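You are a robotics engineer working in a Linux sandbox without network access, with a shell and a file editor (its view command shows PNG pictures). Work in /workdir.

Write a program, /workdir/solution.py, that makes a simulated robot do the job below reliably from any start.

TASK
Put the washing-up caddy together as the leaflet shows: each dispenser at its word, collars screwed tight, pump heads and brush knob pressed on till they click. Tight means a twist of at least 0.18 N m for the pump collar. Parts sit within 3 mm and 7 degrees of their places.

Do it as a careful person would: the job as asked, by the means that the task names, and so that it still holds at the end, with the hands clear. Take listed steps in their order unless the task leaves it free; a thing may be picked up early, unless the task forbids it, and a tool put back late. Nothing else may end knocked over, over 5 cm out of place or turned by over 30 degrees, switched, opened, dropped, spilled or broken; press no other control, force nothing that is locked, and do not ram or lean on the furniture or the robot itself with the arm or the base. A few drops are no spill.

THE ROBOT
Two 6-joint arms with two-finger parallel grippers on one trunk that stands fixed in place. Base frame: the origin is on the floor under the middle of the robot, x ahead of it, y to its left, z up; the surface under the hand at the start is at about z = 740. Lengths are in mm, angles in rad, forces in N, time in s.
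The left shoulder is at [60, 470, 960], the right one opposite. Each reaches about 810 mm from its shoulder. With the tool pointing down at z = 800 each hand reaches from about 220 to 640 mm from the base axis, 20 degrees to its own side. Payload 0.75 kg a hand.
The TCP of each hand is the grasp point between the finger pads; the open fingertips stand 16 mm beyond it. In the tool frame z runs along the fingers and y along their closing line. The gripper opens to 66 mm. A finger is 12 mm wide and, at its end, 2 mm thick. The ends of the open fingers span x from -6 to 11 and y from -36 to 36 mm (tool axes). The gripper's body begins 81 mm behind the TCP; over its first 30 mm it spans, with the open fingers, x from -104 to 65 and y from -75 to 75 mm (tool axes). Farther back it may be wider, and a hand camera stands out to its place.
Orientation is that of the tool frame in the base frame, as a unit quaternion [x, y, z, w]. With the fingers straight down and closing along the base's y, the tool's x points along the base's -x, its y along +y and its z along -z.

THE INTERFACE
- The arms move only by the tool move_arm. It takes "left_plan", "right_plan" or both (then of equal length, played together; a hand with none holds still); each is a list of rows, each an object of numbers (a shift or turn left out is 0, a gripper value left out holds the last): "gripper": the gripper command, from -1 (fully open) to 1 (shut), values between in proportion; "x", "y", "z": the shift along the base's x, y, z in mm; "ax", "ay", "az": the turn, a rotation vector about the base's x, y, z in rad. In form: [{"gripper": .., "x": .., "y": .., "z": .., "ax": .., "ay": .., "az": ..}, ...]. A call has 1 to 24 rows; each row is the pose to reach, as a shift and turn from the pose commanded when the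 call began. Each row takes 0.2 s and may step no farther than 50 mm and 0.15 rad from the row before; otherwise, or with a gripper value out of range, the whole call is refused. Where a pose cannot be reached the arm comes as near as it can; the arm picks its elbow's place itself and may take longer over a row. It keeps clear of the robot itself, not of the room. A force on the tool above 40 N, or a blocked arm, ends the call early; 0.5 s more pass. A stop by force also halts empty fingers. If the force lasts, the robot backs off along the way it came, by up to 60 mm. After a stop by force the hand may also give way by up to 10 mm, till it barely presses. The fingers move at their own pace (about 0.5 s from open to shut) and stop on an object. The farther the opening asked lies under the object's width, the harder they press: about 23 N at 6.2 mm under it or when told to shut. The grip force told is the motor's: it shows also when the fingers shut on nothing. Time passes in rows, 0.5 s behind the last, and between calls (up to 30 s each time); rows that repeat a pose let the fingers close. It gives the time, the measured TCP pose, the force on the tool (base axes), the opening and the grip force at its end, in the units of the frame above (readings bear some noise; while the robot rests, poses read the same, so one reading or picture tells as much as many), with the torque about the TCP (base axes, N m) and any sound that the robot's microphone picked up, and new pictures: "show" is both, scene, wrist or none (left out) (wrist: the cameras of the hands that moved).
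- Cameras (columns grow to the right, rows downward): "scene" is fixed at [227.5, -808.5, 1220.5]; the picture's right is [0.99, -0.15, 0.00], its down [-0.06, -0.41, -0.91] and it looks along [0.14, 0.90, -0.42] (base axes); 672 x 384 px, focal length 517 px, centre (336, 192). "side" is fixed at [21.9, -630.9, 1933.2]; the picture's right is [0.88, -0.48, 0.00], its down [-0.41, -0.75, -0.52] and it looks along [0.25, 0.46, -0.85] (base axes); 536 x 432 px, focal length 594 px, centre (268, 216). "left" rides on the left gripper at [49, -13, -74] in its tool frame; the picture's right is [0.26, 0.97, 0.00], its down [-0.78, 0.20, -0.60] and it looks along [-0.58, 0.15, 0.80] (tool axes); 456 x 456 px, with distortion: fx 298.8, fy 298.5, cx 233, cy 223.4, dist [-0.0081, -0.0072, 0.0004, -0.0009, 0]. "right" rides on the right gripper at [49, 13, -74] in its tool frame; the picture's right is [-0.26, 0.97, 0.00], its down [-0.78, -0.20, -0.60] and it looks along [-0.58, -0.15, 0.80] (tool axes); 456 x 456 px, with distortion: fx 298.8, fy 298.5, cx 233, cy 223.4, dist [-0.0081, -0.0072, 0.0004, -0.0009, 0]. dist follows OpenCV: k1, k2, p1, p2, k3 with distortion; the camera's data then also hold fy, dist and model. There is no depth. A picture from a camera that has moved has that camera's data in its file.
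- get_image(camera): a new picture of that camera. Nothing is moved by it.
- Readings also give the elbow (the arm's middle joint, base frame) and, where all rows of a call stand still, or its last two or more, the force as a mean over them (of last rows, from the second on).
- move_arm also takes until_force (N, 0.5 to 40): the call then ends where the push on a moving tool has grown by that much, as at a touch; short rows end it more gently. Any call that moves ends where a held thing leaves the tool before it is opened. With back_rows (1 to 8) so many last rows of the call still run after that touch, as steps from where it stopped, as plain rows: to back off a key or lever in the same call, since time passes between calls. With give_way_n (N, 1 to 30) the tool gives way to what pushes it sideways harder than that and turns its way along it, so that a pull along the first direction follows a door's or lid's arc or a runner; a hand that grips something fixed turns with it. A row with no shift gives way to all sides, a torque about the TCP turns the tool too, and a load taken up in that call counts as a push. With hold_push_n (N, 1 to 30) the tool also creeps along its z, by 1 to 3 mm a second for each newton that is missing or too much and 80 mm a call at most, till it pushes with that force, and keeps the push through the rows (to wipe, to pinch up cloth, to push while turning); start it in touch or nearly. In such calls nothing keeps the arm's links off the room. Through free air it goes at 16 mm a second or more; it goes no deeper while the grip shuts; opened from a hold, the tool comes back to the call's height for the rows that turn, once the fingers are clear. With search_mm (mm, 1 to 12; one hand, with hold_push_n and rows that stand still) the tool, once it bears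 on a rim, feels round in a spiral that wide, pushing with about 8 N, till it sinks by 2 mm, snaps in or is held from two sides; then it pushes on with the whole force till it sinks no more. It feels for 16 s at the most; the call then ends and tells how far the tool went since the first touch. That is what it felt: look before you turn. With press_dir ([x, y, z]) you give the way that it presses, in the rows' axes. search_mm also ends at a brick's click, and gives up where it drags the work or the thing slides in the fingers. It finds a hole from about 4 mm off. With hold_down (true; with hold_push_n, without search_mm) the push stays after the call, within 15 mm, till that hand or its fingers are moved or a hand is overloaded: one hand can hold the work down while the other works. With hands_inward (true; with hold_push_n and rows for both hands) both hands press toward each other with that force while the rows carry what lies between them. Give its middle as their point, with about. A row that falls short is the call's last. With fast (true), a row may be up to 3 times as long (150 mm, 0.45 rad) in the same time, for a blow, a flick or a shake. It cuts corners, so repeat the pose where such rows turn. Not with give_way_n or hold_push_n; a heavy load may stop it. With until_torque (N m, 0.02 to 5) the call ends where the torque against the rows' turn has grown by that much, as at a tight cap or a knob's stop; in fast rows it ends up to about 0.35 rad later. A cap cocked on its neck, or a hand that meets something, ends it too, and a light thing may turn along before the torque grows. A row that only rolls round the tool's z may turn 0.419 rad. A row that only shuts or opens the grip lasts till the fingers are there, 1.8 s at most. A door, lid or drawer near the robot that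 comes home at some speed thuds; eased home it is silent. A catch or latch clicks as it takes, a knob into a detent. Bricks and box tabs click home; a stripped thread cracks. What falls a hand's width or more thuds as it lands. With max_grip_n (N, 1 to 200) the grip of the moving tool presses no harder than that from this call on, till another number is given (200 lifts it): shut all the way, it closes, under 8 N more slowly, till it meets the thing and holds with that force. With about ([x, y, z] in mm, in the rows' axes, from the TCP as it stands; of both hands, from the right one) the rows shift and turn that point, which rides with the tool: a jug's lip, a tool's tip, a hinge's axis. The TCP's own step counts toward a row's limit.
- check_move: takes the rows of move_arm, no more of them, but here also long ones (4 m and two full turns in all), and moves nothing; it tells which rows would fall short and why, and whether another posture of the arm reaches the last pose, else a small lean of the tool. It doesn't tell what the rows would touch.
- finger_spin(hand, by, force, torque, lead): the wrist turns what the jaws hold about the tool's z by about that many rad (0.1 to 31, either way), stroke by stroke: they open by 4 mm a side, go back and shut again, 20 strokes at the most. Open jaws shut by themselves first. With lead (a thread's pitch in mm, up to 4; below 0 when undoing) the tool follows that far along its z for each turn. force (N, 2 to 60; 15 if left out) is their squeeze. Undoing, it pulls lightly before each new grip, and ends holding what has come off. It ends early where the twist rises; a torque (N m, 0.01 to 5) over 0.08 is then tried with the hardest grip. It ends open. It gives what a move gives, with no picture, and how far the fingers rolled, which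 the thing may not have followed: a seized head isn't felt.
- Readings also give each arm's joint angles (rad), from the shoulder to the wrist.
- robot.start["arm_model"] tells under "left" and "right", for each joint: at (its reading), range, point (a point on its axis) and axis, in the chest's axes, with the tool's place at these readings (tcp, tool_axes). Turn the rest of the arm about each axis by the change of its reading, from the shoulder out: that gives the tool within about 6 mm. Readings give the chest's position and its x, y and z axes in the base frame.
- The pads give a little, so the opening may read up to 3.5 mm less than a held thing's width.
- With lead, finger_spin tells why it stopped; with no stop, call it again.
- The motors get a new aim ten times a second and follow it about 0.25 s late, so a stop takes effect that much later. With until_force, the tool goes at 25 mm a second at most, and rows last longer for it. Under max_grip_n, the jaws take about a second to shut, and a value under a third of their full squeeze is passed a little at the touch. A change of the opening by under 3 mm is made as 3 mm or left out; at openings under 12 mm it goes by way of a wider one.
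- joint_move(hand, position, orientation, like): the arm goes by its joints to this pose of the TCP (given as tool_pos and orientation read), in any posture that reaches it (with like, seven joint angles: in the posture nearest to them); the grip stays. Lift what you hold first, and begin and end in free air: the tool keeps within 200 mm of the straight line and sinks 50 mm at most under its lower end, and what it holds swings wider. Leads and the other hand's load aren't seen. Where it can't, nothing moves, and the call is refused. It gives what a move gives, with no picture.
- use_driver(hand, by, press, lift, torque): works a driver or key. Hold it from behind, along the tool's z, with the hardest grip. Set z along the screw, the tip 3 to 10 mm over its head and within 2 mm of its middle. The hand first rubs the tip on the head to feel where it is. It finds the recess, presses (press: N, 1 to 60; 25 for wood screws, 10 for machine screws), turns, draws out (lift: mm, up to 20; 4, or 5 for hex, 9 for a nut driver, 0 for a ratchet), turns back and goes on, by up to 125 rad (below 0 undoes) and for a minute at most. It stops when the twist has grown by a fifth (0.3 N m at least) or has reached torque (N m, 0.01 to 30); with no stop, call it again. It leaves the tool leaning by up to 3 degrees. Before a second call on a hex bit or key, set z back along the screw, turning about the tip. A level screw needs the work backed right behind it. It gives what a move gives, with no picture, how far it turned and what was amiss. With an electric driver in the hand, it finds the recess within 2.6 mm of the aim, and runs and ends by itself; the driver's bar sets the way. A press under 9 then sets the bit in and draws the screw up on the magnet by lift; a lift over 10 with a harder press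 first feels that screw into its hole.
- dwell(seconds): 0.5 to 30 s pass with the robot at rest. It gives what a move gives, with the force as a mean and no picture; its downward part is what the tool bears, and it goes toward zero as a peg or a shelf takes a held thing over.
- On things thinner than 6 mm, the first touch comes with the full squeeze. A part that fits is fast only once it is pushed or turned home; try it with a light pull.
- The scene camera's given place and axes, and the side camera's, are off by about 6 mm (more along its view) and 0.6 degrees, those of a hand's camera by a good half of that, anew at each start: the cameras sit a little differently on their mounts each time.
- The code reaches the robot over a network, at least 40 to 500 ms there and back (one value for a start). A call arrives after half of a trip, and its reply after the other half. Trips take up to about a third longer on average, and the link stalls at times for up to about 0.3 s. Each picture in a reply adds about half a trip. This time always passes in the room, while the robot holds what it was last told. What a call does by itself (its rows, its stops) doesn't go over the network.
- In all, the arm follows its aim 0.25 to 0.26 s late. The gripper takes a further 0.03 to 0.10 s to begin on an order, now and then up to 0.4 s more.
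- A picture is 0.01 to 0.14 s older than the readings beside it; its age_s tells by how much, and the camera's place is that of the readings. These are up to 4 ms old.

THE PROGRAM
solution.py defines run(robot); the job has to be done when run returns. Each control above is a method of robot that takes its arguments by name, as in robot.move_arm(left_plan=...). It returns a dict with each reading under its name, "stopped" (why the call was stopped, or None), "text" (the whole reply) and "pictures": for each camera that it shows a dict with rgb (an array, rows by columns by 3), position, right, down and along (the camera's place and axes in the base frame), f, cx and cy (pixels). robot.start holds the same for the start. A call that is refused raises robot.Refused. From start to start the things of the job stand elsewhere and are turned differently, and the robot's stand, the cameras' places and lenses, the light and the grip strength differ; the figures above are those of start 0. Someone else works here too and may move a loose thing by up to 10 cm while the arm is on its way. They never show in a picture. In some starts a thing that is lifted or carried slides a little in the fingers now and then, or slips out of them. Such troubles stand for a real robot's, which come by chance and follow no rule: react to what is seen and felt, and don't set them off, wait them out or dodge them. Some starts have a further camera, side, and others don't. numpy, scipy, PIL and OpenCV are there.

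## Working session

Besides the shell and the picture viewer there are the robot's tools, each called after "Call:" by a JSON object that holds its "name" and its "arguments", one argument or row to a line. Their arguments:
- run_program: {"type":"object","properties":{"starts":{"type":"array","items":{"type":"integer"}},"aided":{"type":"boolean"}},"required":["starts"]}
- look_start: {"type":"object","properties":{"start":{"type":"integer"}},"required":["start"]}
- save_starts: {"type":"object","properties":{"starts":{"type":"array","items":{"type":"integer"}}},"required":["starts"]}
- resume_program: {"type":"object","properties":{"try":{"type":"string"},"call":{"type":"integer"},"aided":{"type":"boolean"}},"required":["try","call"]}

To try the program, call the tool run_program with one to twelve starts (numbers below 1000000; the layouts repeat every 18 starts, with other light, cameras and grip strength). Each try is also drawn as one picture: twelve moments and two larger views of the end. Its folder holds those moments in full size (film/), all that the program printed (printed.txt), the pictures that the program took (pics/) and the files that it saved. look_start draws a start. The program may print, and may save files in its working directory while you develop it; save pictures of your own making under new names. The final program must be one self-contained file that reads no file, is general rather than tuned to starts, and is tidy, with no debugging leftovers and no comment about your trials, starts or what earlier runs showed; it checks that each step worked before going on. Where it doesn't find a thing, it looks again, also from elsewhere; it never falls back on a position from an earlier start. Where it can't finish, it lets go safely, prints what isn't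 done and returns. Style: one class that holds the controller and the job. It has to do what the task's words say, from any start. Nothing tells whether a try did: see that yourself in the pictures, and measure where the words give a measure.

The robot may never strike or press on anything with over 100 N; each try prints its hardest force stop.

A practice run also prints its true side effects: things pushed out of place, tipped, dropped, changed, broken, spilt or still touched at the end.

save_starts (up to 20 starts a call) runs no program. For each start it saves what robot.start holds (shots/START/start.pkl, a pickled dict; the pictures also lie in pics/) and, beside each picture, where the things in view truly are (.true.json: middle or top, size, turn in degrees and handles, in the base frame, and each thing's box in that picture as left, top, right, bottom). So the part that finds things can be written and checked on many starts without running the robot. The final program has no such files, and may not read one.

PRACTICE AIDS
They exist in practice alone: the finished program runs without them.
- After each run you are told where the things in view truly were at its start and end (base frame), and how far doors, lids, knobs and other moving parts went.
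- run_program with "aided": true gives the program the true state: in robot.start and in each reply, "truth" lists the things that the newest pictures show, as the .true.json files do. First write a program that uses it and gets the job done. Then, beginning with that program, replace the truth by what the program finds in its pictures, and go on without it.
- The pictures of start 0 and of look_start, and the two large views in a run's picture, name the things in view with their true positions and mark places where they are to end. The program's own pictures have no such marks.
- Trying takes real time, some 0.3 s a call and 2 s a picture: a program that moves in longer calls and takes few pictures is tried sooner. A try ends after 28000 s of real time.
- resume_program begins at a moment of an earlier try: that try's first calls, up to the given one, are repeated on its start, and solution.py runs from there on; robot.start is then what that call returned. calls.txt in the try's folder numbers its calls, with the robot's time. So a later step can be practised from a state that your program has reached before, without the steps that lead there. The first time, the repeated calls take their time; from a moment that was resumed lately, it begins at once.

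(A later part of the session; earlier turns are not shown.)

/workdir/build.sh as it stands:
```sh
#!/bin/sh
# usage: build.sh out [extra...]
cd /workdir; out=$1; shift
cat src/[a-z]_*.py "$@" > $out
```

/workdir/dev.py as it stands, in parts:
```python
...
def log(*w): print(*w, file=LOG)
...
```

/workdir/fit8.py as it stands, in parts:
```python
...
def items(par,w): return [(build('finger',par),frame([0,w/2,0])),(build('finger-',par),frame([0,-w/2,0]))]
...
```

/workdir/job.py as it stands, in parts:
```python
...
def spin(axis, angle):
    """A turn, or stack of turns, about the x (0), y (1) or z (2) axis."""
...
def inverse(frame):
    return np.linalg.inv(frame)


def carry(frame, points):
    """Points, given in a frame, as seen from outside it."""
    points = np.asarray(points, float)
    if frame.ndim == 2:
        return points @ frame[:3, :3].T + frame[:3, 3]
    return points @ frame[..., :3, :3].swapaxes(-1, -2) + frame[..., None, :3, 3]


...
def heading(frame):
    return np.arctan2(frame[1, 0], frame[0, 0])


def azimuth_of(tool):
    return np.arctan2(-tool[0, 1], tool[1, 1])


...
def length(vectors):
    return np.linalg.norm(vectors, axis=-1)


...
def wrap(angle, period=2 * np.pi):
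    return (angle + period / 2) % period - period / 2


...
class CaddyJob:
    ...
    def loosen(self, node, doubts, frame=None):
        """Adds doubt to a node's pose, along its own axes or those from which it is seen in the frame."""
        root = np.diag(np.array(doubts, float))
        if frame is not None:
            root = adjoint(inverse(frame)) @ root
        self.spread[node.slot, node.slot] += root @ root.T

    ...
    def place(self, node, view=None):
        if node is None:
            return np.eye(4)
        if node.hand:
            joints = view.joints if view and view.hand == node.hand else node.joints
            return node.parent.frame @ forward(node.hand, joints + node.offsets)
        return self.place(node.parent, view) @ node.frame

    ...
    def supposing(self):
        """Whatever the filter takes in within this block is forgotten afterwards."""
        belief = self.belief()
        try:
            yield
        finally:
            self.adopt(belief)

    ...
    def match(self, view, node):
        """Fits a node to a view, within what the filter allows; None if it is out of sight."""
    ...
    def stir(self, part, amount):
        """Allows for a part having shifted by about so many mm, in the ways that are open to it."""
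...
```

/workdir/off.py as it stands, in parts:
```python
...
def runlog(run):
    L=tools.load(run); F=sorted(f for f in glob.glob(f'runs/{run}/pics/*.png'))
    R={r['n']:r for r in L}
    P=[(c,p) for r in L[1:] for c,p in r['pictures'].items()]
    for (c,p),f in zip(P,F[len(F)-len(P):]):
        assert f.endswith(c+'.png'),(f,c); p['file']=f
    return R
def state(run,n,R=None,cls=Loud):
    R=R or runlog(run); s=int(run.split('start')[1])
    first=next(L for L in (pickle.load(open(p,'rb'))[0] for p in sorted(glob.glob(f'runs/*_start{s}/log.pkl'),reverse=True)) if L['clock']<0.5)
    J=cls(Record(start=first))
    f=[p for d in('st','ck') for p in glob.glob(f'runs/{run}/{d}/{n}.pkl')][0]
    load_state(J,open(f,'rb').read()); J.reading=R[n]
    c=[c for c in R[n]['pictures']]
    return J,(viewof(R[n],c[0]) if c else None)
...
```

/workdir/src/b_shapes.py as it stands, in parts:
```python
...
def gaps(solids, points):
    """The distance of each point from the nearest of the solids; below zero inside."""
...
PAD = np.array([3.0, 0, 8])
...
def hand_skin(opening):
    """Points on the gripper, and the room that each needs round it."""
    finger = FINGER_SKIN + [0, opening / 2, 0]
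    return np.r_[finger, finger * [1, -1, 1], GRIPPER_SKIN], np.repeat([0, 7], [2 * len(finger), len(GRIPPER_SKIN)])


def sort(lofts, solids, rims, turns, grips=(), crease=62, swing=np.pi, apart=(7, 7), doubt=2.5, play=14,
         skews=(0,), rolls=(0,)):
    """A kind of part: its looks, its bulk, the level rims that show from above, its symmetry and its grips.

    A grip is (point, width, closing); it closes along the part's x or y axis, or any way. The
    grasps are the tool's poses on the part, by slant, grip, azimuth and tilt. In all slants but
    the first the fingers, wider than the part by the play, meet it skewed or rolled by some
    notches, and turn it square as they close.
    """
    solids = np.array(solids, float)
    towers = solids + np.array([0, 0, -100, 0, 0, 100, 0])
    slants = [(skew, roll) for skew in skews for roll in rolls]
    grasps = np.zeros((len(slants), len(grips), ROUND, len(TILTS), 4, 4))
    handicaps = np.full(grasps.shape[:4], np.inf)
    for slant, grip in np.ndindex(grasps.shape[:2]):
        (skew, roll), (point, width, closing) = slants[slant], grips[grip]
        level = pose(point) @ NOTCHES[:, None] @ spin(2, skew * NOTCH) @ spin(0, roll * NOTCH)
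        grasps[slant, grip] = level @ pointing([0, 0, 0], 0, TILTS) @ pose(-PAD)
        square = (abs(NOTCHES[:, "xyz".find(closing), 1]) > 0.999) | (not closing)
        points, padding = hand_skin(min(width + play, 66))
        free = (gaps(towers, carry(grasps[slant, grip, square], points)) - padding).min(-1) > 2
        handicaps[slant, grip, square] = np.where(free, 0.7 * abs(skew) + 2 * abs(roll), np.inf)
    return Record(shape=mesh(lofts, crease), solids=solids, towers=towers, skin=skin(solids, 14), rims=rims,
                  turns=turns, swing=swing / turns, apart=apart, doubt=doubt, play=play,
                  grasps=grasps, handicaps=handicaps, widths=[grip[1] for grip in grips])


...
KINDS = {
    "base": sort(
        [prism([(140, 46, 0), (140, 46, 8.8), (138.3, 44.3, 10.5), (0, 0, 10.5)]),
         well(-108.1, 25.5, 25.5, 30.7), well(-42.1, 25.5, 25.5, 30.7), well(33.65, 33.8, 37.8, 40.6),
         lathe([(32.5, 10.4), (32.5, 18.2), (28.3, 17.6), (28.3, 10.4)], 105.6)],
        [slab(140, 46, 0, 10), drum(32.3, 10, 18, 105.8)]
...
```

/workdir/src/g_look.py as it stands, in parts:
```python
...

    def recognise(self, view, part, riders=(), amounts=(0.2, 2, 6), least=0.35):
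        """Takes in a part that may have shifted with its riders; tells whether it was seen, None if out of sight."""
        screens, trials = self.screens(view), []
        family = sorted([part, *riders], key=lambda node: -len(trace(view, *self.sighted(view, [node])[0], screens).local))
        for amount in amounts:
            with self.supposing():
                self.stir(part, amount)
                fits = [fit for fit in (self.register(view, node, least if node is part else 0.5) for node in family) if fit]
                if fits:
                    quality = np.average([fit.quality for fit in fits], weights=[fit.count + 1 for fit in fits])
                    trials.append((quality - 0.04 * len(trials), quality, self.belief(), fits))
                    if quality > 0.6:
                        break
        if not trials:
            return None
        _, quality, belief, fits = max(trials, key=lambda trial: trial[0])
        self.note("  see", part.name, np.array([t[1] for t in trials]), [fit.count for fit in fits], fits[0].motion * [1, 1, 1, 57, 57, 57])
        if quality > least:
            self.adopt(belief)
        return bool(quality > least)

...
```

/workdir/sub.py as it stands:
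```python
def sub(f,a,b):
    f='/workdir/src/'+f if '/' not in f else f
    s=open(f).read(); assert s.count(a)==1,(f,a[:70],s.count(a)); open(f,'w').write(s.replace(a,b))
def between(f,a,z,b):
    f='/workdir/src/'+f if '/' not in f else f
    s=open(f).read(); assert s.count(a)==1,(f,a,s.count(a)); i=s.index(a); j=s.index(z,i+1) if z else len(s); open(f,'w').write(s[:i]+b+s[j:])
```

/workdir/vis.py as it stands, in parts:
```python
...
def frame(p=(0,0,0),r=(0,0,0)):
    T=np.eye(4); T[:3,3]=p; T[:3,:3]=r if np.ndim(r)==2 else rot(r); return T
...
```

```bash
cd /workdir && cat show.py tr.py tools.py; ls runs/028_start12 | head -20; ls runs
```

```text
# usage: show.py RUN n1[:focus,focus] n2 ...   raw crop and overlay (state as it was after the look)
from off import *
run=sys.argv[1]; R=runlog(run); ims=[]; opts=dict(a.split('=') for a in sys.argv[2:] if '=' in a)
k=float(opts.get('k',2)); x0,y0,x1,y1=eval(opts.get('box','90,60,370,340')); raw=int(opts.get('raw',0))
for a in sys.argv[2:]:
    if '=' in a: continue
    n,_,f=a.partition(':'); J,v=state(run,int(n),R); print(n)
    try: redo(J,v,*[x for x in f.split(',') if x])
    except Mishap as e: print(e)
    sl=np.s_[int(y0*k):int(y1*k),int(x0*k):int(x1*k)]
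    if raw: ims.append(cv2.resize(v.rgb,None,fx=k,fy=k,interpolation=cv2.INTER_CUBIC)[sl])
    if raw<2: ims.append(overlay(J,v,k)[sl])
tools.mont(ims,int(opts.get('cols',3)),'v/a.png'); print('ok')
# usage: tr.py RUN name [from to]: changes of a thing's true pose
import tools,sys
run,name=sys.argv[1:3]; a,b=map(int,sys.argv[3:5]) if sys.argv[3:] else (0,9999); seen=set()
for r in tools.load(run):
    if a<=r['n']<=b and r['pictures']:
        for t in r.get('truth') or []:
            k=(t['name'],*t['centre'],t['yaw'],t['tilt'])
            if name in t['name'] and k not in seen: seen.add(k); print(r['n'],k)
import numpy as np, cv2, json, pickle, glob, os
from PIL import Image
def mont(ims, cols, out, scale=1):
    ims=[cv2.resize(i,None,fx=scale,fy=scale,interpolation=cv2.INTER_CUBIC if scale>1 else cv2.INTER_AREA) for i in ims]
    h=max(i.shape[0] for i in ims); w=max(i.shape[1] for i in ims)
    rows=(len(ims)+cols-1)//cols
    M=np.zeros((rows*h,cols*w,3),np.uint8)
    for k,i in enumerate(ims):
        r,c=divmod(k,cols); M[r*h:r*h+i.shape[0],c*w:c*w+i.shape[1]]=i
    Image.fromarray(M).save(out)
def rd(p): return np.array(Image.open(p).convert('RGB'))
def truth(s):
    T={}
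    for p in glob.glob(f'shots/{s}/pics/000_*.true.json'):
        for t in json.load(open(p))['things']:
            T.setdefault((t['name'],tuple(t['centre'])),t)
    return [T[k] for k in sorted(T)]
def ray(c,u,v):
    d=np.array(c['right'])*(u-c['cx'])/c['f']+np.array(c['down'])*(v-c['cy'])/c['f']+np.array(c['along'])
    return np.array(c['position']),d/np.linalg.norm(d)
def tri(rs):
    A=np.zeros((3,3));b=np.zeros(3)
    for o,d in rs:
        M=np.eye(3)-np.outer(d,d);A+=M;b+=M@o
    return np.linalg.solve(A,b)
def onz(c,u,v,z):
    o,d=ray(c,u,v); return o+d*(z-o[2])/d[2]
def start(s): return pickle.load(open(f'shots/{s}/start.pkl','rb'))
def load(run):
    return pickle.load(open(f'runs/{run}/log.pkl','rb'))
def pics(run,tag=None):
    out=[]
    for i,r in enumerate(load(run)):
        for c,p in (r.get('pictures') or {}).items():
            if c in('left','right') and (tag is None or r['tag'].startswith(tag)): out.append((i,c,p,r))
    return out
calls.txt
ck
film
film.png
log.pkl
log.txt
pics
printed.txt
solution.py
st
002_start10
003_start0
004_start0
004_start3
004_start7
005_start12
005_start17
005_start7
005_start8
006_start3
006_start6
007_start3
007_start6
008_start3
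009_start3
010_start0
011_start1
011_start10
011_start11
011_start14
011_start16
011_start2
011_start3
011_start4
011_start5
011_start6
011_start8
011_start9
012_start0
013_start0
014_start0
015_start0
016_start0
017_start0
018_start0
019_start0
020_start0
021_start0
022_start0
023_start0
024_start0
025_start0
025_start1
025_start5
025_start7
026_start7
027_start1
028_start0
028_start1
028_start12
028_start3
028_start5
028_start7
```

```bash
cd /workdir && grep -h "screwed" runs/02[5-8]_*/log.txt; tail -n 25 off.py; for s in 0 1 3 7; do python tr.py 028_start$s "dispenser" 60 | tail -n 6; done
```

```text
  screwed 2 [  0.14   0.19 -10.74]
  screwed 0 [  0.48   0.41 -11.18]
  screwed 2 [ -0.19   0.18 -10.89]
  screwed 2 [ -0.08  -0.24 -10.69]
  screwed 2 [  0.02   0.03 -10.83]
  screwed 5 [  0.18  -0.21 -10.81] bottle [-0.21 -0.11 -0.4  -0.16 -0.13  0.15]
  screwed 3 [  0.38   0.19 -11.25] bottle [-0.04  0.08  0.16  0.08  0.13 -0.93]
  screwed 3 [ -0.45  -0.13 -11.35] bottle [-0.02  0.16  0.06 -0.22  0.31 -1.07]
  screwed 3 [ -0.56   0.27 -11.52] bottle [-0.1  -0.01  0.24 -0.1   0.25 -1.17]
  screwed 5 [  0.29  -0.13 -11.56] bottle [-0.42 -0.04  0.08 -0.05  0.03 -0.7 ]
  screwed 3 [  0.4    0.24 -11.24] bottle [ 0.13  0.02  0.01 -0.06  0.16 -0.43]
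  screwed 3 [ -0.11  -0.42 -10.67] bottle [ 0.7   0.61 -0.43  0.16 -0.22 -0.57]
  screwed 4 [  0.38   0.13 -11.07] bottle [-0.02 -0.13  0.2  -0.06  0.22 -0.33]
  screwed 3 [  0.01  -0.05 -10.14] bottle [-0.21 -0.02 -0.09  0.18  0.06 -0.43]
  screwed 3 [  0.47  -0.02 -11.26] bottle [-0.29 -0.08  0.21  0.17  0.25 -1.11]
  screwed 3 [ -0.16  -0.3  -10.2 ] bottle [ 0.08 -0.08  0.19 -0.35  0.25 -0.25]
  screwed 3 [  0.07  -0.09 -10.79] bottle [ 0.02 -0.14  0.43 -0.11  0.03 -0.71]
def load_state(J, blob):
    nodes, rest, n = pickle.loads(zlib.decompress(blob))
    for node, d in zip(J.nodes, nodes):
        vars(node).update(d); node.parent = J.nodes[d['parent']] if d['parent'] is not None else None
    vars(J).update(rest)
class Loud(CaddyJob):
    def note(self,*w): print(*w)
def runlog(run):
    L=tools.load(run); F=sorted(f for f in glob.glob(f'runs/{run}/pics/*.png'))
    R={r['n']:r for r in L}
    P=[(c,p) for r in L[1:] for c,p in r['pictures'].items()]
    for (c,p),f in zip(P,F[len(F)-len(P):]):
        assert f.endswith(c+'.png'),(f,c); p['file']=f
    return R
def state(run,n,R=None,cls=Loud):
    R=R or runlog(run); s=int(run.split('start')[1])
    first=next(L for L in (pickle.load(open(p,'rb'))[0] for p in sorted(glob.glob(f'runs/*_start{s}/log.pkl'),reverse=True)) if L['clock']<0.5)
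    J=cls(Record(start=first))
    f=[p for d in('st','ck') for p in glob.glob(f'runs/{run}/{d}/{n}.pkl')][0]
    load_state(J,open(f,'rb').read()); J.reading=R[n]
    c=[c for c in R[n]['pictures']]
    return J,(viewof(R[n],c[0]) if c else None)
def redo(J,v,*names):
    J.snap=lambda h:v
    J.look(v.hand,*[J.parts[n] for n in names])Traceback (most recent call last):
  File "/workdir/tr.py", line 3, in <module>
    run,name=sys.argv[1:3]; a,b=map(int,sys.argv[3:5]) if sys.argv[3:] else (0,9999); seen=set()
                            ^^^
ValueError: not enough values to unpack (expected 2, got 1)
Traceback (most recent call last):
  File "/workdir/tr.py", line 3, in <module>
    run,name=sys.argv[1:3]; a,b=map(int,sys.argv[3:5]) if sys.argv[3:] else (0,9999); seen=set()
                            ^^^
ValueError: not enough values to unpack (expected 2, got 1)
Traceback (most recent call last):
  File "/workdir/tr.py", line 3, in <module>
    run,name=sys.argv[1:3]; a,b=map(int,sys.argv[3:5]) if sys.argv[3:] else (0,9999); seen=set()
                            ^^^
ValueError: not enough values to unpack (expected 2, got 1)
Traceback (most recent call last):
  File "/workdir/tr.py", line 3, in <module>
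    run,name=sys.argv[1:3]; a,b=map(int,sys.argv[3:5]) if sys.argv[3:] else (0,9999); seen=set()
                            ^^^
ValueError: not enough values to unpack (expected 2, got 1)
```

```bash
cd /workdir && for s in 0 1 3 5 7 12; do echo start $s; python tr.py 028_start$s "dispenser" 0 9999 | awk -F'[(,)]' '{print}' | grep -v "0.0)$" | tail -n 8; done
```

```text
start 0
85 ('hand soap dispenser', 499.0, 51.0, 804.0, 4.0, 0)
156 ('hand soap dispenser', 500.0, 51.0, 804.0, 4.0, 0)
188 ('dish soap dispenser', 496.0, 116.0, 804.0, -176.0, 1)
191 ('dish soap dispenser', 494.0, 117.0, 804.0, -176.0, 0)
206 ('dish soap dispenser', 495.0, 117.0, 804.0, -176.0, 0)
215 ('dish soap dispenser', 494.0, 117.0, 804.0, -177.0, 0)
295 ('hand soap dispenser', 499.0, 50.0, 804.0, 4.0, 0)
360 ('hand soap dispenser', 499.0, 51.0, 804.0, 3.0, 0)
start 1
156 ('hand soap dispenser', 434.0, 153.0, 804.0, 0.0, 0)
202 ('dish soap dispenser', 433.0, 218.0, 804.0, -180.0, 0)
240 ('dish soap dispenser', 434.0, 217.0, 804.0, -180.0, 0)
240 ('hand soap dispenser', 434.0, 152.0, 804.0, 0.0, 0)
248 ('dish soap dispenser', 433.0, 218.0, 804.0, 179.0, 0)
273 ('hand soap dispenser', 433.0, 153.0, 804.0, 0.0, 0)
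292 ('hand soap dispenser', 433.0, 152.0, 804.0, -1.0, 0)
364 ('dish soap dispenser', 434.0, 218.0, 804.0, 179.0, 0)
start 3
115 ('hand soap dispenser', 484.0, -48.0, 804.0, 0.0, 0)
174 ('dish soap dispenser', 484.0, 17.0, 804.0, 0.0, 0)
204 ('dish soap dispenser', 484.0, 18.0, 804.0, 0.0, 0)
213 ('dish soap dispenser', 483.0, 18.0, 804.0, -1.0, 0)
313 ('hand soap dispenser', 483.0, -48.0, 804.0, -1.0, 0)
322 ('hand soap dispenser', 484.0, -47.0, 804.0, 0.0, 0)
494 ('hand soap dispenser', 488.0, -48.0, 806.0, 0.0, 6)
563 ('dish soap dispenser', 484.0, 19.0, 804.0, 0.0, 0)
start 5
451 ('dish soap dispenser', 479.0, -558.0, 941.0, 142.0, 2)
454 ('dish soap dispenser', 478.0, -558.0, 940.0, 142.0, 2)
459 ('dish soap dispenser', 478.0, -558.0, 939.0, 142.0, 2)
475 ('dish soap dispenser', 479.0, -558.0, 939.0, 142.0, 2)
483 ('dish soap dispenser', 480.0, -558.0, 942.0, 142.0, 2)
485 ('dish soap dispenser', 481.0, -558.0, 942.0, 142.0, 2)
490 ('dish soap dispenser', 482.0, -558.0, 942.0, 142.0, 2)
497 ('dish soap dispenser', 482.0, -558.0, 941.0, 142.0, 2)
start 7
144 ('hand soap dispenser', 467.0, 41.0, 804.0, -91.0, 0)
172 ('dish soap dispenser', 470.0, 107.0, 804.0, 179.0, 1)
175 ('dish soap dispenser', 469.0, 107.0, 804.0, 179.0, 0)
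193 ('dish soap dispenser', 470.0, 108.0, 804.0, 179.0, 0)
207 ('dish soap dispenser', 469.0, 107.0, 804.0, 178.0, 0)
270 ('hand soap dispenser', 468.0, 42.0, 804.0, -92.0, 0)
273 ('hand soap dispenser', 467.0, 42.0, 804.0, -92.0, 0)
307 ('hand soap dispenser', 468.0, 41.0, 804.0, -92.0, 0)
start 12
118 ('hand soap dispenser', 489.0, -50.0, 828.0, -90.0, 0)
124 ('dish soap dispenser', 489.0, -115.0, 804.0, 180.0, 0)
124 ('hand soap dispenser', 489.0, -50.0, 804.0, -90.0, 0)
158 ('dish soap dispenser', 490.0, -114.0, 804.0, 180.0, 1)
193 ('hand soap dispenser', 489.0, -49.0, 804.0, -90.0, 0)
240 ('dish soap dispenser', 488.0, -116.0, 804.0, 180.0, 0)
281 ('dish soap dispenser', 489.0, -115.0, 804.0, 179.0, 0)
334 ('hand soap dispenser', 489.0, -49.0, 804.0, -91.0, 0)
```

```bash
cd /workdir && awk '/^plan pumice/,/^== pumice/' runs/028_start3/log.txt; python tr.py 028_start3 "hand soap" 470 520;  python tr.py 028_start3 "pumice" 470 520; python tr.py 028_start3 "grid" 440 520
```

```text
plan pumice right 6.8 tilt -30 slant [-27.46  -3.91  18.41] spot None taker None
 snap 460 right
  see pumice [0.7] [87] [-1.12 -0.37 -0.93 -0.04  0.06  0.82]
 snap 462 right
  see pumice [0.65] [117] [-0.08  0.35  0.03  0.08  0.05  0.37]
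  grasp miss [ 1.74  2.09 -2.12 -0.28 -0.03  0.09]
  width 25.4 25 33.2
 snap 466 right
  see pumice [0.62] [124] [ 0.06  0.02 -0.87 -0.21 -0.35  1.17]
  easiest 11.43470382210785
 snap 470 right
  see pumice [0.69] [121] [-0.01  1.01 -0.09 -0.04  0.05 -0.03]
  see base [0.75] [234, 115, 91, 77, 30, 10] [-0.21 -0.48 -0.39 -0.06  0.02 -0.06]
 snap 472 right
  see pumice [0.63] [120] [-0.05  0.32 -0.06 -0.37  0.07 -0.02]
  see base [0.74] [281, 171, 110, 37, 22, 18, 16] [-0.05  0.14 -0.12 -0.08 -0.06 -0.02]
  off [-0.84 -0.86 -2.26 -0.22 -0.09 -0.12]
  entered 0 [ 0.42 -1.96 -6.94 -0.7  -1.08  0.54]
 snap 478 right
  see pumice [0.45 0.73] [105] [ 1.11  4.27  3.2   5.59 -0.98 -0.21]
  see base [0.76] [298, 225, 51, 34, 16] [-0.26 -0.16  0.02  0.01 -0.01  0.01]
  off [-1.05  4.53  8.02  6.02 -1.02  0.3 ]
 snap 482 right
  see pumice [0.4  0.75] [103] [ 0.55  8.75  3.39  8.94 -0.55 -0.7 ]
  see base [0.78] [278, 220, 48, 28] [-0.04  0.23  0.09 -0.11  0.07 -0.06]
  off [-1.72  7.84  5.44  9.1  -0.26 -0.38]
 snap 484 right
  see pumice [0.38 0.78] [97] [ 0.37 12.47  3.97 10.11 -0.41 -0.82]
  see base [0.78] [291, 191, 40, 28] [-0.12 -0.06  0.46 -0.08  0.13 -0.02]
  off [-1.61 12.96  5.   10.32 -0.25 -0.71]
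  entered 0 [-2.04 -0.67 -0.62 -0.06 -0.03  0.36]
  entered 0 [-2.04 -1.59 -2.62 -0.32 -0.21  0.37]
  entered 0 [-0.77 -1.17 -4.37 -0.03 -0.95  0.99]
  seated [-2.54 -1.03  0.83  0.17 -0.02  0.18]
 snap 494 right
  see pumice [0.43 0.78] [100] [ 0.02 17.63 11.16 16.72 -0.55  0.54]
  see base [0.71] [258, 166, 49] [-0.33  0.36  0.09 -0.28  0.1  -0.03]
  seen [-2.27 16.24 12.06 16.96 -0.48  0.65]
MISHAP the pumice does not go down
  easiest inf
 snap 498 right
  see pumice [0.76] [101] [-0.02  1.57  1.38  1.61  0.5  -0.54]
  down [ 0.12  1.07  0.24 -0.12  0.19 -0.4 ]
 snap 503 right
  see pumice [0.69] [85] [-0.37 -0.28 -0.54 -0.03  0.37 -1.14]
plan pumice right 3.2 tilt -30 slant [-0.  0.  0.] spot None taker None
 snap 506 right
  see pumice [0.75] [87] [ 0.18 -0.88 -0.36 -0.01 -0.03 -0.42]
 snap 508 right
  see pumice [0.75] [116] [-0.27  0.21 -0.85 -0.04  0.02 -0.15]
  grasp miss [ 1.03  1.13  1.03 -0.14  0.01  0.23]
  width 24.0 25 32.8
 snap 512 right
  see pumice [0.7] [120] [-0.12  0.56 -0.01  0.52 -0.27  0.54]
  easiest 11.338261563315516
 snap 515 right
  see pumice [0.82] [121] [0.01 0.25 0.47 0.23 0.03 0.08]
  see base [0.71] [257, 149, 97, 63, 32, 13, 12] [ 0.18  0.03 -0.21 -0.03 -0.01 -0.05]
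 snap 517 right
  see pumice [0.81] [121] [ 0.01  0.17  0.16  0.17  0.01 -0.04]
  see base [0.75] [276, 178, 105, 45, 15] [-0.25  0.18  0.07 -0.03  0.    0.  ]
  off [ 1.05 -0.99 -1.69  0.19  0.16 -0.24]
  entered 0 [ 0.74 -0.39 -5.58  0.17 -0.17  0.18]
 snap 522 right
  see pumice [0.82] [122] [ 0.03 -0.1   0.15  0.22  0.01 -0.14]
  see base [0.78] [264, 240, 44] [-0.04 -0.23  0.07 -0.07  0.03  0.03]
  off [ 1.07 -1.   -0.26  0.27 -0.08 -0.02]
  entered 0 [ 1.7  -1.15 -5.37 -0.02 -0.75  0.97]
  seated [-0.54  1.92  0.42  0.36  0.03 -0.02]
 snap 528 right
  see pumice [0.81] [121] [ 0.    0.15  0.19 -0.04  0.11 -0.11]
  see base [0.79] [247, 257, 35] [ 0.25  0.07 -0.05 -0.07 -0.01 -0.01]
  seen [-0.94  2.13  0.56  0.46  0.13 -0.06]
 snap 531 right
  see base [0.79] [375, 200, 62, 56] [ 0.01 -0.23 -0.05 -0.01  0.01  0.03]
  see pumice [0.8] [114] [ 0.08 -0.88  0.36 -0.48  0.17 -1.09]
  in place? [-0.86  1.26  0.91  0.01  0.29 -1.14]
== pumice call 531 t=924.3 cpu=53
470 ('hand soap dispenser', 484.0, -47.0, 804.0, 0.0, 0)
494 ('hand soap dispenser', 488.0, -48.0, 806.0, 0.0, 6)
498 ('hand soap dispenser', 484.0, -48.0, 804.0, 0.0, 0)
470 ('pumice block', 495.0, -106.0, 861.0, 90.0, 4)
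472 ('pumice block', 492.0, -102.0, 835.0, 90.0, 4)
478 ('pumice block', 496.0, -102.0, 803.0, 90.0, 9)
482 ('pumice block', 496.0, -103.0, 802.0, 89.0, 13)
494 ('pumice block', 493.0, -103.0, 797.0, 90.0, 21)
498 ('pumice block', 350.0, -146.0, 787.0, 13.0, 4)
503 ('pumice block', 351.0, -141.0, 767.0, 13.0, 0)
512 ('pumice block', 349.0, -141.0, 789.0, 14.0, 0)
515 ('pumice block', 482.0, -106.0, 863.0, 90.0, 0)
517 ('pumice block', 482.0, -106.0, 836.0, 90.0, 1)
444 ('drain grid', 322.0, 8.0, 791.0, -135.0, 0)
447 ('drain grid', 484.0, -125.0, 840.0, -90.0, 1)
449 ('drain grid', 483.0, -125.0, 814.0, -90.0, 1)
453 ('drain grid', 483.0, -124.0, 778.0, -90.0, 0)
456 ('drain grid', 484.0, -124.0, 778.0, -90.0, 0)
```

```bash
cd /workdir && export OMP_NUM_THREADS=1 OPENBLAS_NUM_THREADS=1 && cat > e1.py <<'EOF'
from sub import *
f='b_shapes.py'
sub(f,'''        handicaps[slant, grip, square] = np.where(free,''','''        free &= gaps(solids, carry(grasps[0, grip, square], hand_skin(width + 5)[0])).min(-1) > 2
        handicaps[slant, grip, square] = np.where(free,''')
EOF
python e1.py && cat > t25.py <<'EOF'
from off import *
for k,K in KINDS.items():
    if len(K.widths): print(k, [int(np.isfinite(K.handicaps[0,g]).sum()) for g in range(len(K.widths))])
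H=np.isfinite(KINDS['head'].handicaps[0,0])
for a in range(24): print(a*15, ''.join('x' if h else '.' for h in H[a]))
for run in ['028_start12','028_start5','028_start0','028_start1','028_start3','028_start7']:
    R=runlog(run); lines=open(f'runs/{run}/log.txt').read().split('\n'); n=None; todo=[]
    for l in lines:
        if l.startswith(' snap'): n=int(l.split()[1])
        if l.startswith('  see') and ' head' in l: todo.append((n,' '.join(l.split()[1:3])))
    for n,name in todo[:15]:
        J,v=state(run,n,R); part=J.parts[name]; out=[]
        for turn in np.arange(-4,5)*0.15:
            with J.supposing():
                part.frame=part.frame@spin(2,turn); J.stir(part,1); J.loosen(part,[0,0,0,0,0,0.05])
                fit=J.match(v,part)
            out.append(((fit.quality-0.3)*fit.count, np.degrees(turn+fit.motion[5])) if fit else (0,0))
        o=np.array(out); t=[t for t in R[n].get('truth') or [] if t['name']=='pump head']
        p=J.place(part); t=min(t,key=lambda t:length(np.array(t['centre'])-p[:3,3])) if t else None
        print(run[4:],n,name[:3],np.round(o[:,0]).astype(int),'best %.0f'%o[o[:,0].argmax(),1],'mid %.0f'%o[4,1],'true %.0f'%np.degrees(wrap(np.radians(t['yaw'])-heading(p))) if t else '')
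EOF
python t25.py
```

```text
bottle [480, 40, 40]
pump [480, 360]
collar [480]
head [186]
grid [40, 10]
bar [40, 40, 40]
dish [480]
brush [480]
knob [480]
0 ....................
15 ....................
30 ....................
45 ..x.................
60 xxxxxxxxxxxxx.......
75 xxxxxxxxxxxxxxxxxxxx
90 xxxxxxxxxxxxxxxxxxxx
105 xxxxxxxxxxxxxxxxxxxx
120 xxxxxxxxxxxxx.......
135 ..x.................
150 ....................
165 ....................
180 ....................
195 ....................
210 ....................
225 .................x..
240 ..xxxxxxxxxxxxxxxxxx
255 xxxxxxxxxxxxxxxxxxxx
270 xxxxxxxxxxxxxxxxxxxx
285 xxxxxxxxxxxxxxxxxxxx
300 ..xxxxxxxxxxxxxxxxxx
315 .................x..
330 ....................
345 ....................
start12 401 fir [13 15 23 23 23 23 25 13 14] best 0 mid -0 true -0
start12 403 fir [27 24 26 33 33 33 32 16 19] best 1 mid 1 true 0
start12 408 fir [30 28 27 27 25 28 43 46 40] best 25 mid -2 true 25
start12 411 fir [32 31 30 33 32 33 47 49 41] best 25 mid 1 true 26
start12 413 fir [30 30 29 31 30 30 48 47 43] best 25 mid -0 true 25
start12 427 fir [26 23 24 24 24 41 41 41 40] best 25 mid -2 true 26
start12 430 sec [14 15 35 35 35 35 34 16 14] best 1 mid 1 true 0
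start12 432 sec [27 28 26 44 44 44 36 24 21] best 0 mid 0 true -0
start12 436 sec [36 36 35 42 44 44 31 31 31] best -0 mid -0 true -1
start12 439 sec [35 37 33 42 42 41 35 34 33] best -1 mid -1 true -1
start12 441 sec [30 31 26 38 40 39 29 28 36] best -0 mid -0 true -0
start12 443 sec [32 34 30 41 43 43 34 32 37] best -0 mid -0 true -1
start12 446 sec [29 31 27 39 41 40 29 30 33] best -0 mid -0 true -0
start12 459 sec [29 27 41 44 43 43 41 25 26] best -1 mid -1 true -0
start5 332 fir [11 12 26 27 28 28 27 15  9] best -0 mid -0 true -1
start5 334 fir [10 14 42 43 43 44 43 13 14] best 1 mid 1 true 0
start5 338 fir [13 16 51 53 52 47 19 19 19] best -8 mid -8 true -8
start5 341 fir [26 21 52 50 50 27 21 24 25] best -8 mid -7 true -6
start5 343 fir [19 19 45 46 43 24 21 20 25] best -7 mid -6 true -6
start5 356 fir [22 18 36 38 38 34 18 18 15] best -6 mid -6 true -5
start5 359 fir [ 8  7 25 27 26 26 25  8  6] best 1 mid 1 true 2
start5 361 fir [21 21 19 38 39 38 15 19 13] best 1 mid 1 true 1
start5 365 fir [22 25 21 20 27 29 19 23 19] best 5 mid 2 true 4
start5 368 fir [21 20 19 17 26 26 18 14 16] best 4 mid 1 true 4
start5 370 fir [20 22 21 21 25 26 18 19 18] best 3 mid 1 true 3
start5 372 fir [22 24 21 19 27 28 22 23 22] best 3 mid 2 true 2
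start5 374 fir [24 24 24 23 31 32 26 22 19] best 3 mid 3 true 3
start5 393 fir [24 25 22 19 27 28 19 20 21] best 3 mid 3 true 3
start5 409 fir [24 24 23 19 27 29 19 21 20] best 3 mid 3 true 3
start0 364 fir [ 9 11 29 31 29 30 30  9  7] best -1 mid -1 true -0
start0 366 fir [12 11 15 41 41 40 40 11  9] best -0 mid -0 true -0
start0 371 fir [20 17 19 22 55 55 53 19 15] best 8 mid 8 true 9
start0 373 fir [15 13 16 53 54 54 15 12 12] best 0 mid -0 true 0
start0 377 fir [12 13 46 46 46 46 46 15 16] best -0 mid -0 true -0
start0 381 fir [14 15 36 36 36 35 35 20 14] best 0 mid 0 true 0
start0 383 fir [14 17 18 50 50 50 49 21 19] best 0 mid 0 true 0
start0 388 fir [57 59 59 58 30 13 19 20 22] best -18 mid -12 true -18
start0 391 fir [17 21 24 57 58 58 26 24 21] best -0 mid -0 true 0
start0 393 fir [17 20 29 56 57 57 23 24 21] best -0 mid -0 true 1
start0 395 fir [18 23 26 56 56 55 31 25 24] best -0 mid 0 true 0
start0 409 fir [26 28 25 41 42 42 43 15 16] best 1 mid 0 true 0
start0 413 sec [10 35 35 35 35 35 34 12 11] best -1 mid -1 true -1
start0 415 sec [14 15 17 50 49 49 49 15 15] best -0 mid -0 true 0
start0 419 sec [17 10 13 58 59 60 22 17 20] best 0 mid 0 true 0
start1 342 fir [11 12 33 33 32 32 32 12 12] best 0 mid 0 true 0
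start1 344 fir [16 16 17 48 48 48 17 16 14] best 0 mid 0 true 0
start1 348 fir [11 15 20 57 58 58 53 18 15] best 0 mid 0 true -0
start1 351 fir [26 27 28 54 53 52 23 23 23] best -0 mid 0 true 0
start1 353 fir [26 29 26 53 52 51 24 25 24] best 0 mid 0 true 0
start1 364 fir [17 21 43 42 43 42 42 21 19] best 0 mid 0 true 0
start1 367 sec [11 10 29 31 31 31 31 30  7] best -0 mid -0 true -1
start1 369 sec [11 10 12 41 41 40 39 11 11] best 0 mid 0 true -0
start1 373 sec [16 21 56 57 55 47 23 25 23] best -9 mid -8 true -9
start1 376 sec [14 11 23 47 49 48 24 22 19] best -1 mid -1 true -1
start1 378 sec [24 22 21 50 50 48 22 20 21] best -0 mid -0 true -0
start1 389 sec [27 27 47 47 47 45 46 22 20] best 0 mid 0 true 0
start3 357 fir [ 7  9 27 27 27 26 27 15 10] best 1 mid 1 true 1
start3 359 fir [13 15 46 48 48 48 20 19 20] best -0 mid -0 true -0
start3 363 fir [22 28 51 54 52 53 28 18 21] best -1 mid -0 true -0
start3 366 fir [17 21 28 49 50 51 21 19 15] best -0 mid -1 true -1
start3 368 fir [17 18 45 50 53 51 27 26 15] best -0 mid -0 true -1
start3 382 fir [ 8 10 48 47 47 46 46 28 25] best -1 mid -0 true -1
start3 385 sec [10  8 29 29 29 30 30 30  8] best -1 mid -1 true -1
start3 387 sec [15 16 45 46 46 46 44 16 15] best 0 mid 0 true 0
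start3 392 sec [21 18 20 53 54 54 53 22 15] best 7 mid 7 true 8
start3 395 sec [23 26 25 36 50 48 26 21 21] best 1 mid 1 true 1
start3 397 sec [26 24 29 42 44 45 33 31 34] best 1 mid 1 true 1
start3 401 sec [25 24 26 42 46 42 27 29 28] best 1 mid 1 true 1
start3 415 sec [24 21 32 35 39 40 38 28 26] best 1 mid 0 true 1
start7 341 fir [ 8  8 29 30 30 30 29 10 10] best 2 mid 1 true 1
start7 343 fir [14 15 46 45 46 45 43 14 13] best 0 mid 0 true -0
start7 348 fir [12 14 15 51 53 52 51 16 18] best 0 mid 0 true -0
start7 351 fir [24 22 27 53 55 52 30 26 19] best 0 mid 0 true 0
start7 353 fir [21 24 28 54 52 52 22 25 22] best -0 mid 0 true -0
start7 364 fir [20 22 43 44 45 43 42 18 20] best 0 mid 0 true -0
start7 367 sec [14 14 31 32 31 31 32 12 11] best 1 mid 1 true 0
start7 369 sec [14 18 19 47 48 48 47 15 15] best 0 mid 0 true -0
start7 373 sec [12 11 57 59 58 55 18 19 19] best -0 mid -0 true -0
start7 376 sec [12  9 19 55 57 57 21 17 16] best 0 mid 0 true 1
start7 378 sec [12 24 22 57 55 55 55 20 17] best 0 mid 0 true 0
start7 380 sec [11 26 24 59 56 53 54 16 17] best 0 mid 0 true 0
start7 394 sec [18 19 21 43 44 44 43 15 13] best 1 mid 1 true 1
```

```bash
cd /workdir && export OMP_NUM_THREADS=1 OPENBLAS_NUM_THREADS=1 && cat > t26.py <<'EOF'
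from off import *
for run,n,name,turn in [('12',408,'first',25),('12',436,'second',-1),('5',338,'first',-8),('0',371,'first',9),('0',388,'first',-18),('0',419,'second',0),('1',348,'first',0),('1',373,'second',-9),('3',363,'first',0),('3',392,'second',8),('7',348,'first',0),('7',373,'second',0)]:
    J,v=state('028_start'+run,n); g=inverse(J.parts[name+' head'].frame)
    print(run,n,'az %.0f'%np.degrees(azimuth_of(g)),'tilt %.0f'%np.degrees(np.arctan2(*(spin(2,-azimuth_of(g))@g)[[0,2],2]*[1,-1])),carry(g,PAD),turn)
EOF
python t26.py
```

```text
12 408 az -45 tilt 6 [ 1.34 -1.34 12.45] 25
12 436 az -60 tilt 15 [ 0.87 -1.5  14.04] -1
5 338 az 45 tilt 0 [ 0.04  0.04 12.82] -8
0 371 az 135 tilt 0 [ 0.6  -0.6  12.29] 9
0 388 az 45 tilt 15 [-1.81 -1.81 10.25] -18
0 419 az 75 tilt 20 [ 0.04  0.15 13.47] 0
1 348 az 60 tilt 5 [ 1.26  2.19 15.71] 0
1 373 az 45 tilt 10 [ 0.45  0.45 12.37] -9
3 363 az 120 tilt 26 [-1.    1.73 13.34] 0
3 392 az 135 tilt 10 [ 0.03 -0.03 11.24] 8
7 348 az 60 tilt 10 [-0.13 -0.22 12.52] 0
7 373 az 60 tilt 20 [ 0.66  1.15 14.05] 0
```

```bash
cd /workdir && export OMP_NUM_THREADS=1 OPENBLAS_NUM_THREADS=1 && cat > e1.py <<'EOF'
from sub import *
sub('b_shapes.py','hand_skin(width + 5)[0])).min(-1) > 2\n','hand_skin(width + 5)[0])).min(-1) > 2.3\n')
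sub('g_look.py','''    def recognise(self, view, part,''','''    def swivel(self, part, turn):
        part.frame = part.frame @ spin(2, turn)
        self.loosen(part, [0.5, 0.5, 0.5, 0, 0, 0.05])

    def find_spout(self, view, head):
        """Turns a head to where a view shows its spout, for its round body fits any way."""
        turns, merits = np.linspace(-0.75, 0.75, 7), []
        for turn in turns:
            with self.supposing():
                self.swivel(head, turn)
                fit = self.match(view, head)
            merits.append((fit.quality - 0.3) * fit.count - 7 * (turn != 0) if fit else -7 * abs(turn))
        if turns[np.argmax(merits)]:
            self.swivel(head, turns[np.argmax(merits)])

    def recognise(self, view, part,''')
sub('g_look.py','''        screens, trials = self.screens(view), []
''','''        if part.kind is KINDS["head"]:
            self.find_spout(view, part)
        screens, trials = self.screens(view), []
''')
EOF
python e1.py && cat > t25.py <<'EOF'
from off import *
H=np.isfinite(KINDS['head'].handicaps[0,0])
print([(a*15,int(H[a].sum())) for a in range(24) if H[a].any()])
for k,K in KINDS.items():
    if len(K.widths): print(k, [int(np.isfinite(K.handicaps[0,g]).sum()) for g in range(len(K.widths))])
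for run in ['028_start12','028_start5','028_start0','028_start1','028_start3','028_start7']:
    R=runlog(run); lines=open(f'runs/{run}/log.txt').read().split('\n'); n=None; todo=[]
    for l in lines:
        if l.startswith(' snap'): n=int(l.split()[1])
        if l.startswith('  see') and ' head' in l: todo.append((n,' '.join(l.split()[1:3])))
    out=[]
    for n,name in todo[:15]:
        J,v=state(run,n,R,CaddyJob); part=J.parts[name]
        J.recognise(v,part)
        t=[t for t in R[n].get('truth') or [] if t['name']=='pump head']
        p=J.place(part); t=min(t,key=lambda t:length(np.array(t['centre'])-p[:3,3])) if t else None
        out.append(round(np.degrees(wrap(np.radians(t['yaw'])-heading(p)))))
    print(run,out)
EOF
python t25.py
```

```text
[(60, 12), (75, 20), (90, 20), (105, 20), (120, 12), (240, 17), (255, 20), (270, 20), (285, 20), (300, 17)]
bottle [480, 40, 40]
pump [480, 312]
collar [480]
head [178]
grid [40, 4]
bar [40, 40, 40]
dish [480]
brush [480]
knob [480]
028_start12 [0, 0, 1, 0, 0, 1, -1, 0, 0, -1, 0, -1, 0, 0]
028_start5 [0, 0, -1, -1, -1, 1, 1, 1, 3, 3, 3, 2, 3, 3, 3]
028_start0 [0, 0, 4, 0, 0, 0, 0, 0, 0, 1, 0, 0, 0, 0, 0]
028_start1 [0, 0, 0, 0, 0, 0, 0, 0, -1, -1, 0, 0]
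028_start3 [0, 0, 0, 0, 0, 0, 0, 0, 1, 1, 1, 0, 0]
028_start7 [-1, -1, 0, 0, 0, 0, -1, -1, 0, 1, 0, 0, 0]
```

```bash
cd /workdir && grep -h "!!" runs/0[12]*/log.txt | sed 's/!! [0-9]* //' | sort | uniq -c | sort -rn | head -20
```

```text
     21   move_arm None ['stops so far: 1, the hardest at 44 N']
     20   move_arm None ['heard: snap']
      3   move_arm None ['stops so far: 1, the hardest at 48 N']
      2   move_arm stopped in row 5 (right hand): the held thing left the tool; the commanded pose is now the measured one ['stopped in row 5 (right hand): the held thing left the tool; the commanded pose is now the measured one']
      2   move_arm stopped in row 3 (right hand): the force on the tool passed its limit at 40 N (the readings are from after the stop); the commanded pose is now the measured one ['stops so far: 1, the hardest at 40 N', 'stopped in row 3 (right hand): the force on the tool passed its limit at 40 N (the readings are from after the stop); the commanded pose is now the measured one']
      2   move_arm stopped in row 11 (right hand): the held thing left the tool; the commanded pose is now the measured one ['stopped in row 11 (right hand): the held thing left the tool; the commanded pose is now the measured one']
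      1   move_arm stopped in row 7 (left hand): the force on the tool passed its limit at 44 N (the readings are from after the stop); the commanded pose is now the measured one ['stops so far: 1, the hardest at 44 N', 'stopped in row 7 (left hand): the force on the tool passed its limit at 44 N (the readings are from after the stop); the commanded pose is now the measured one']
      1   move_arm stopped in row 6 (left hand): the held thing left the tool; the commanded pose is now the measured one ['stopped in row 6 (left hand): the held thing left the tool; the commanded pose is now the measured one']
      1   move_arm stopped in row 6 (left hand): the force on the tool passed its limit at 44 N (the readings are from after the stop); the commanded pose is now the measured one ['stops so far: 2, the hardest at 48 N', 'stopped in row 6 (left hand): the force on the tool passed its limit at 44 N (the readings are from after the stop); the commanded pose is now the measured one']
      1   move_arm stopped in row 5 (left hand): the held thing left the tool; the commanded pose is now the measured one ['stopped in row 5 (left hand): the held thing left the tool; the commanded pose is now the measured one']
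      1   move_arm stopped in row 4 (left hand): the force on the tool passed its limit at 48 N (the readings are from after the stop); the commanded pose is now the measured one ['stops so far: 1, the hardest at 48 N', 'stopped in row 4 (left hand): the force on the tool passed its limit at 48 N (the readings are from after the stop); the commanded pose is now the measured one']
      1   move_arm stopped in row 19 (left hand): the held thing left the tool; the commanded pose is now the measured one []
      1   move_arm stopped in row 17 (left hand): the held thing left the tool; the commanded pose is now the measured one []
      1   move_arm stopped in row 15 (left hand): the held thing left the tool; the commanded pose is now the measured one []
      1   move_arm stopped in row 14 (right hand): the held thing left the tool; the commanded pose is now the measured one ['stopped in row 14 (right hand): the held thing left the tool; the commanded pose is now the measured one']
      1   move_arm stopped in row 12 (right hand): the held thing left the tool; the commanded pose is now the measured one ['stopped in row 12 (right hand): the held thing left the tool; the commanded pose is now the measured one']
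      1   move_arm stopped in row 12 (left hand): the held thing left the tool; the commanded pose is now the measured one []
      1   move_arm stopped in row 12 (left hand): the held thing left the tool; the commanded pose is now the measured one ['stops so far: 1, the hardest at 44 N', 'stopped in row 12 (left hand): the held thing left the tool; the commanded pose is now the measured one']
      1   move_arm stopped in row 12 (left hand): the held thing left the tool; the commanded pose is now the measured one ['stopped in row 12 (left hand): the held thing left the tool; the commanded pose is now the measured one']
      1   move_arm stopped in row 11 (left hand): the held thing left the tool; the commanded pose is now the measured one ['stops so far: 1, the hardest at 44 N', 'stopped in row 11 (left hand): the held thing left the tool; the commanded pose is now the measured one']
```

```bash
cd /workdir && grep -l "held thing left" runs/0*/log.txt; for f in $(grep -l "held thing left" runs/0*/log.txt); do echo $f; grep -n "held thing left" $f | cut -c1-90; done | head -40
```

```text
runs/025_start1/log.txt
runs/025_start5/log.txt
runs/027_start1/log.txt
runs/025_start1/log.txt
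243:  !! 230 move_arm stopped in row 6 (left hand): the held thing left the tool; the comm
244:MISHAP stopped in row 6 (left hand): the held thing left the tool; the commanded pose 
256:  !! 240 move_arm stopped in row 12 (left hand): the held thing left the tool; the com
257:MISHAP stopped in row 12 (left hand): the held thing left the tool; the commanded pose
271:  !! 254 move_arm stopped in row 5 (left hand): the held thing left the tool; the comm
272:MISHAP stopped in row 5 (left hand): the held thing left the tool; the commanded pose 
303:  !! 270 move_arm stopped in row 12 (left hand): the held thing left the tool; the com
304:MISHAP stopped in row 12 (left hand): the held thing left the tool; the commanded pose
332:  !! 285 move_arm stopped in row 11 (left hand): the held thing left the tool; the com
333:MISHAP stopped in row 11 (left hand): the held thing left the tool; the commanded pose
358:<run_path>.Mishap: stopped in row 11 (left hand): the held thing left the tool; the co
runs/025_start5/log.txt
378:  !! 334 move_arm stopped in row 11 (right hand): the held thing left the tool; the co
379:MISHAP stopped in row 11 (right hand): the held thing left the tool; the commanded pos
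393:  !! 349 move_arm stopped in row 5 (right hand): the held thing left the tool; the com
394:MISHAP stopped in row 5 (right hand): the held thing left the tool; the commanded pose
406:  !! 361 move_arm stopped in row 5 (right hand): the held thing left the tool; the com
407:MISHAP stopped in row 5 (right hand): the held thing left the tool; the commanded pose
419:  !! 372 move_arm stopped in row 11 (right hand): the held thing left the tool; the co
420:MISHAP stopped in row 11 (right hand): the held thing left the tool; the commanded pos
432:  !! 382 move_arm stopped in row 14 (right hand): the held thing left the tool; the co
433:MISHAP stopped in row 14 (right hand): the held thing left the tool; the commanded pos
445:  !! 392 move_arm stopped in row 12 (right hand): the held thing left the tool; the co
446:MISHAP stopped in row 12 (right hand): the held thing left the tool; the commanded pos
471:<run_path>.Mishap: stopped in row 12 (right hand): the held thing left the tool; the c
runs/027_start1/log.txt
76:  !! 225 move_arm stopped in row 12 (left hand): the held thing left the tool; the comm
77:MISHAP stopped in row 12 (left hand): the held thing left the tool; the commanded pose 
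89:  !! 235 move_arm stopped in row 19 (left hand): the held thing left the tool; the comm
90:MISHAP stopped in row 19 (left hand): the held thing left the tool; the commanded pose 
102:  !! 246 move_arm stopped in row 17 (left hand): the held thing left the tool; the com
103:MISHAP stopped in row 17 (left hand): the held thing left the tool; the commanded pose
115:  !! 258 move_arm stopped in row 15 (left hand): the held thing left the tool; the com
116:MISHAP stopped in row 15 (left hand): the held thing left the tool; the commanded pose
```

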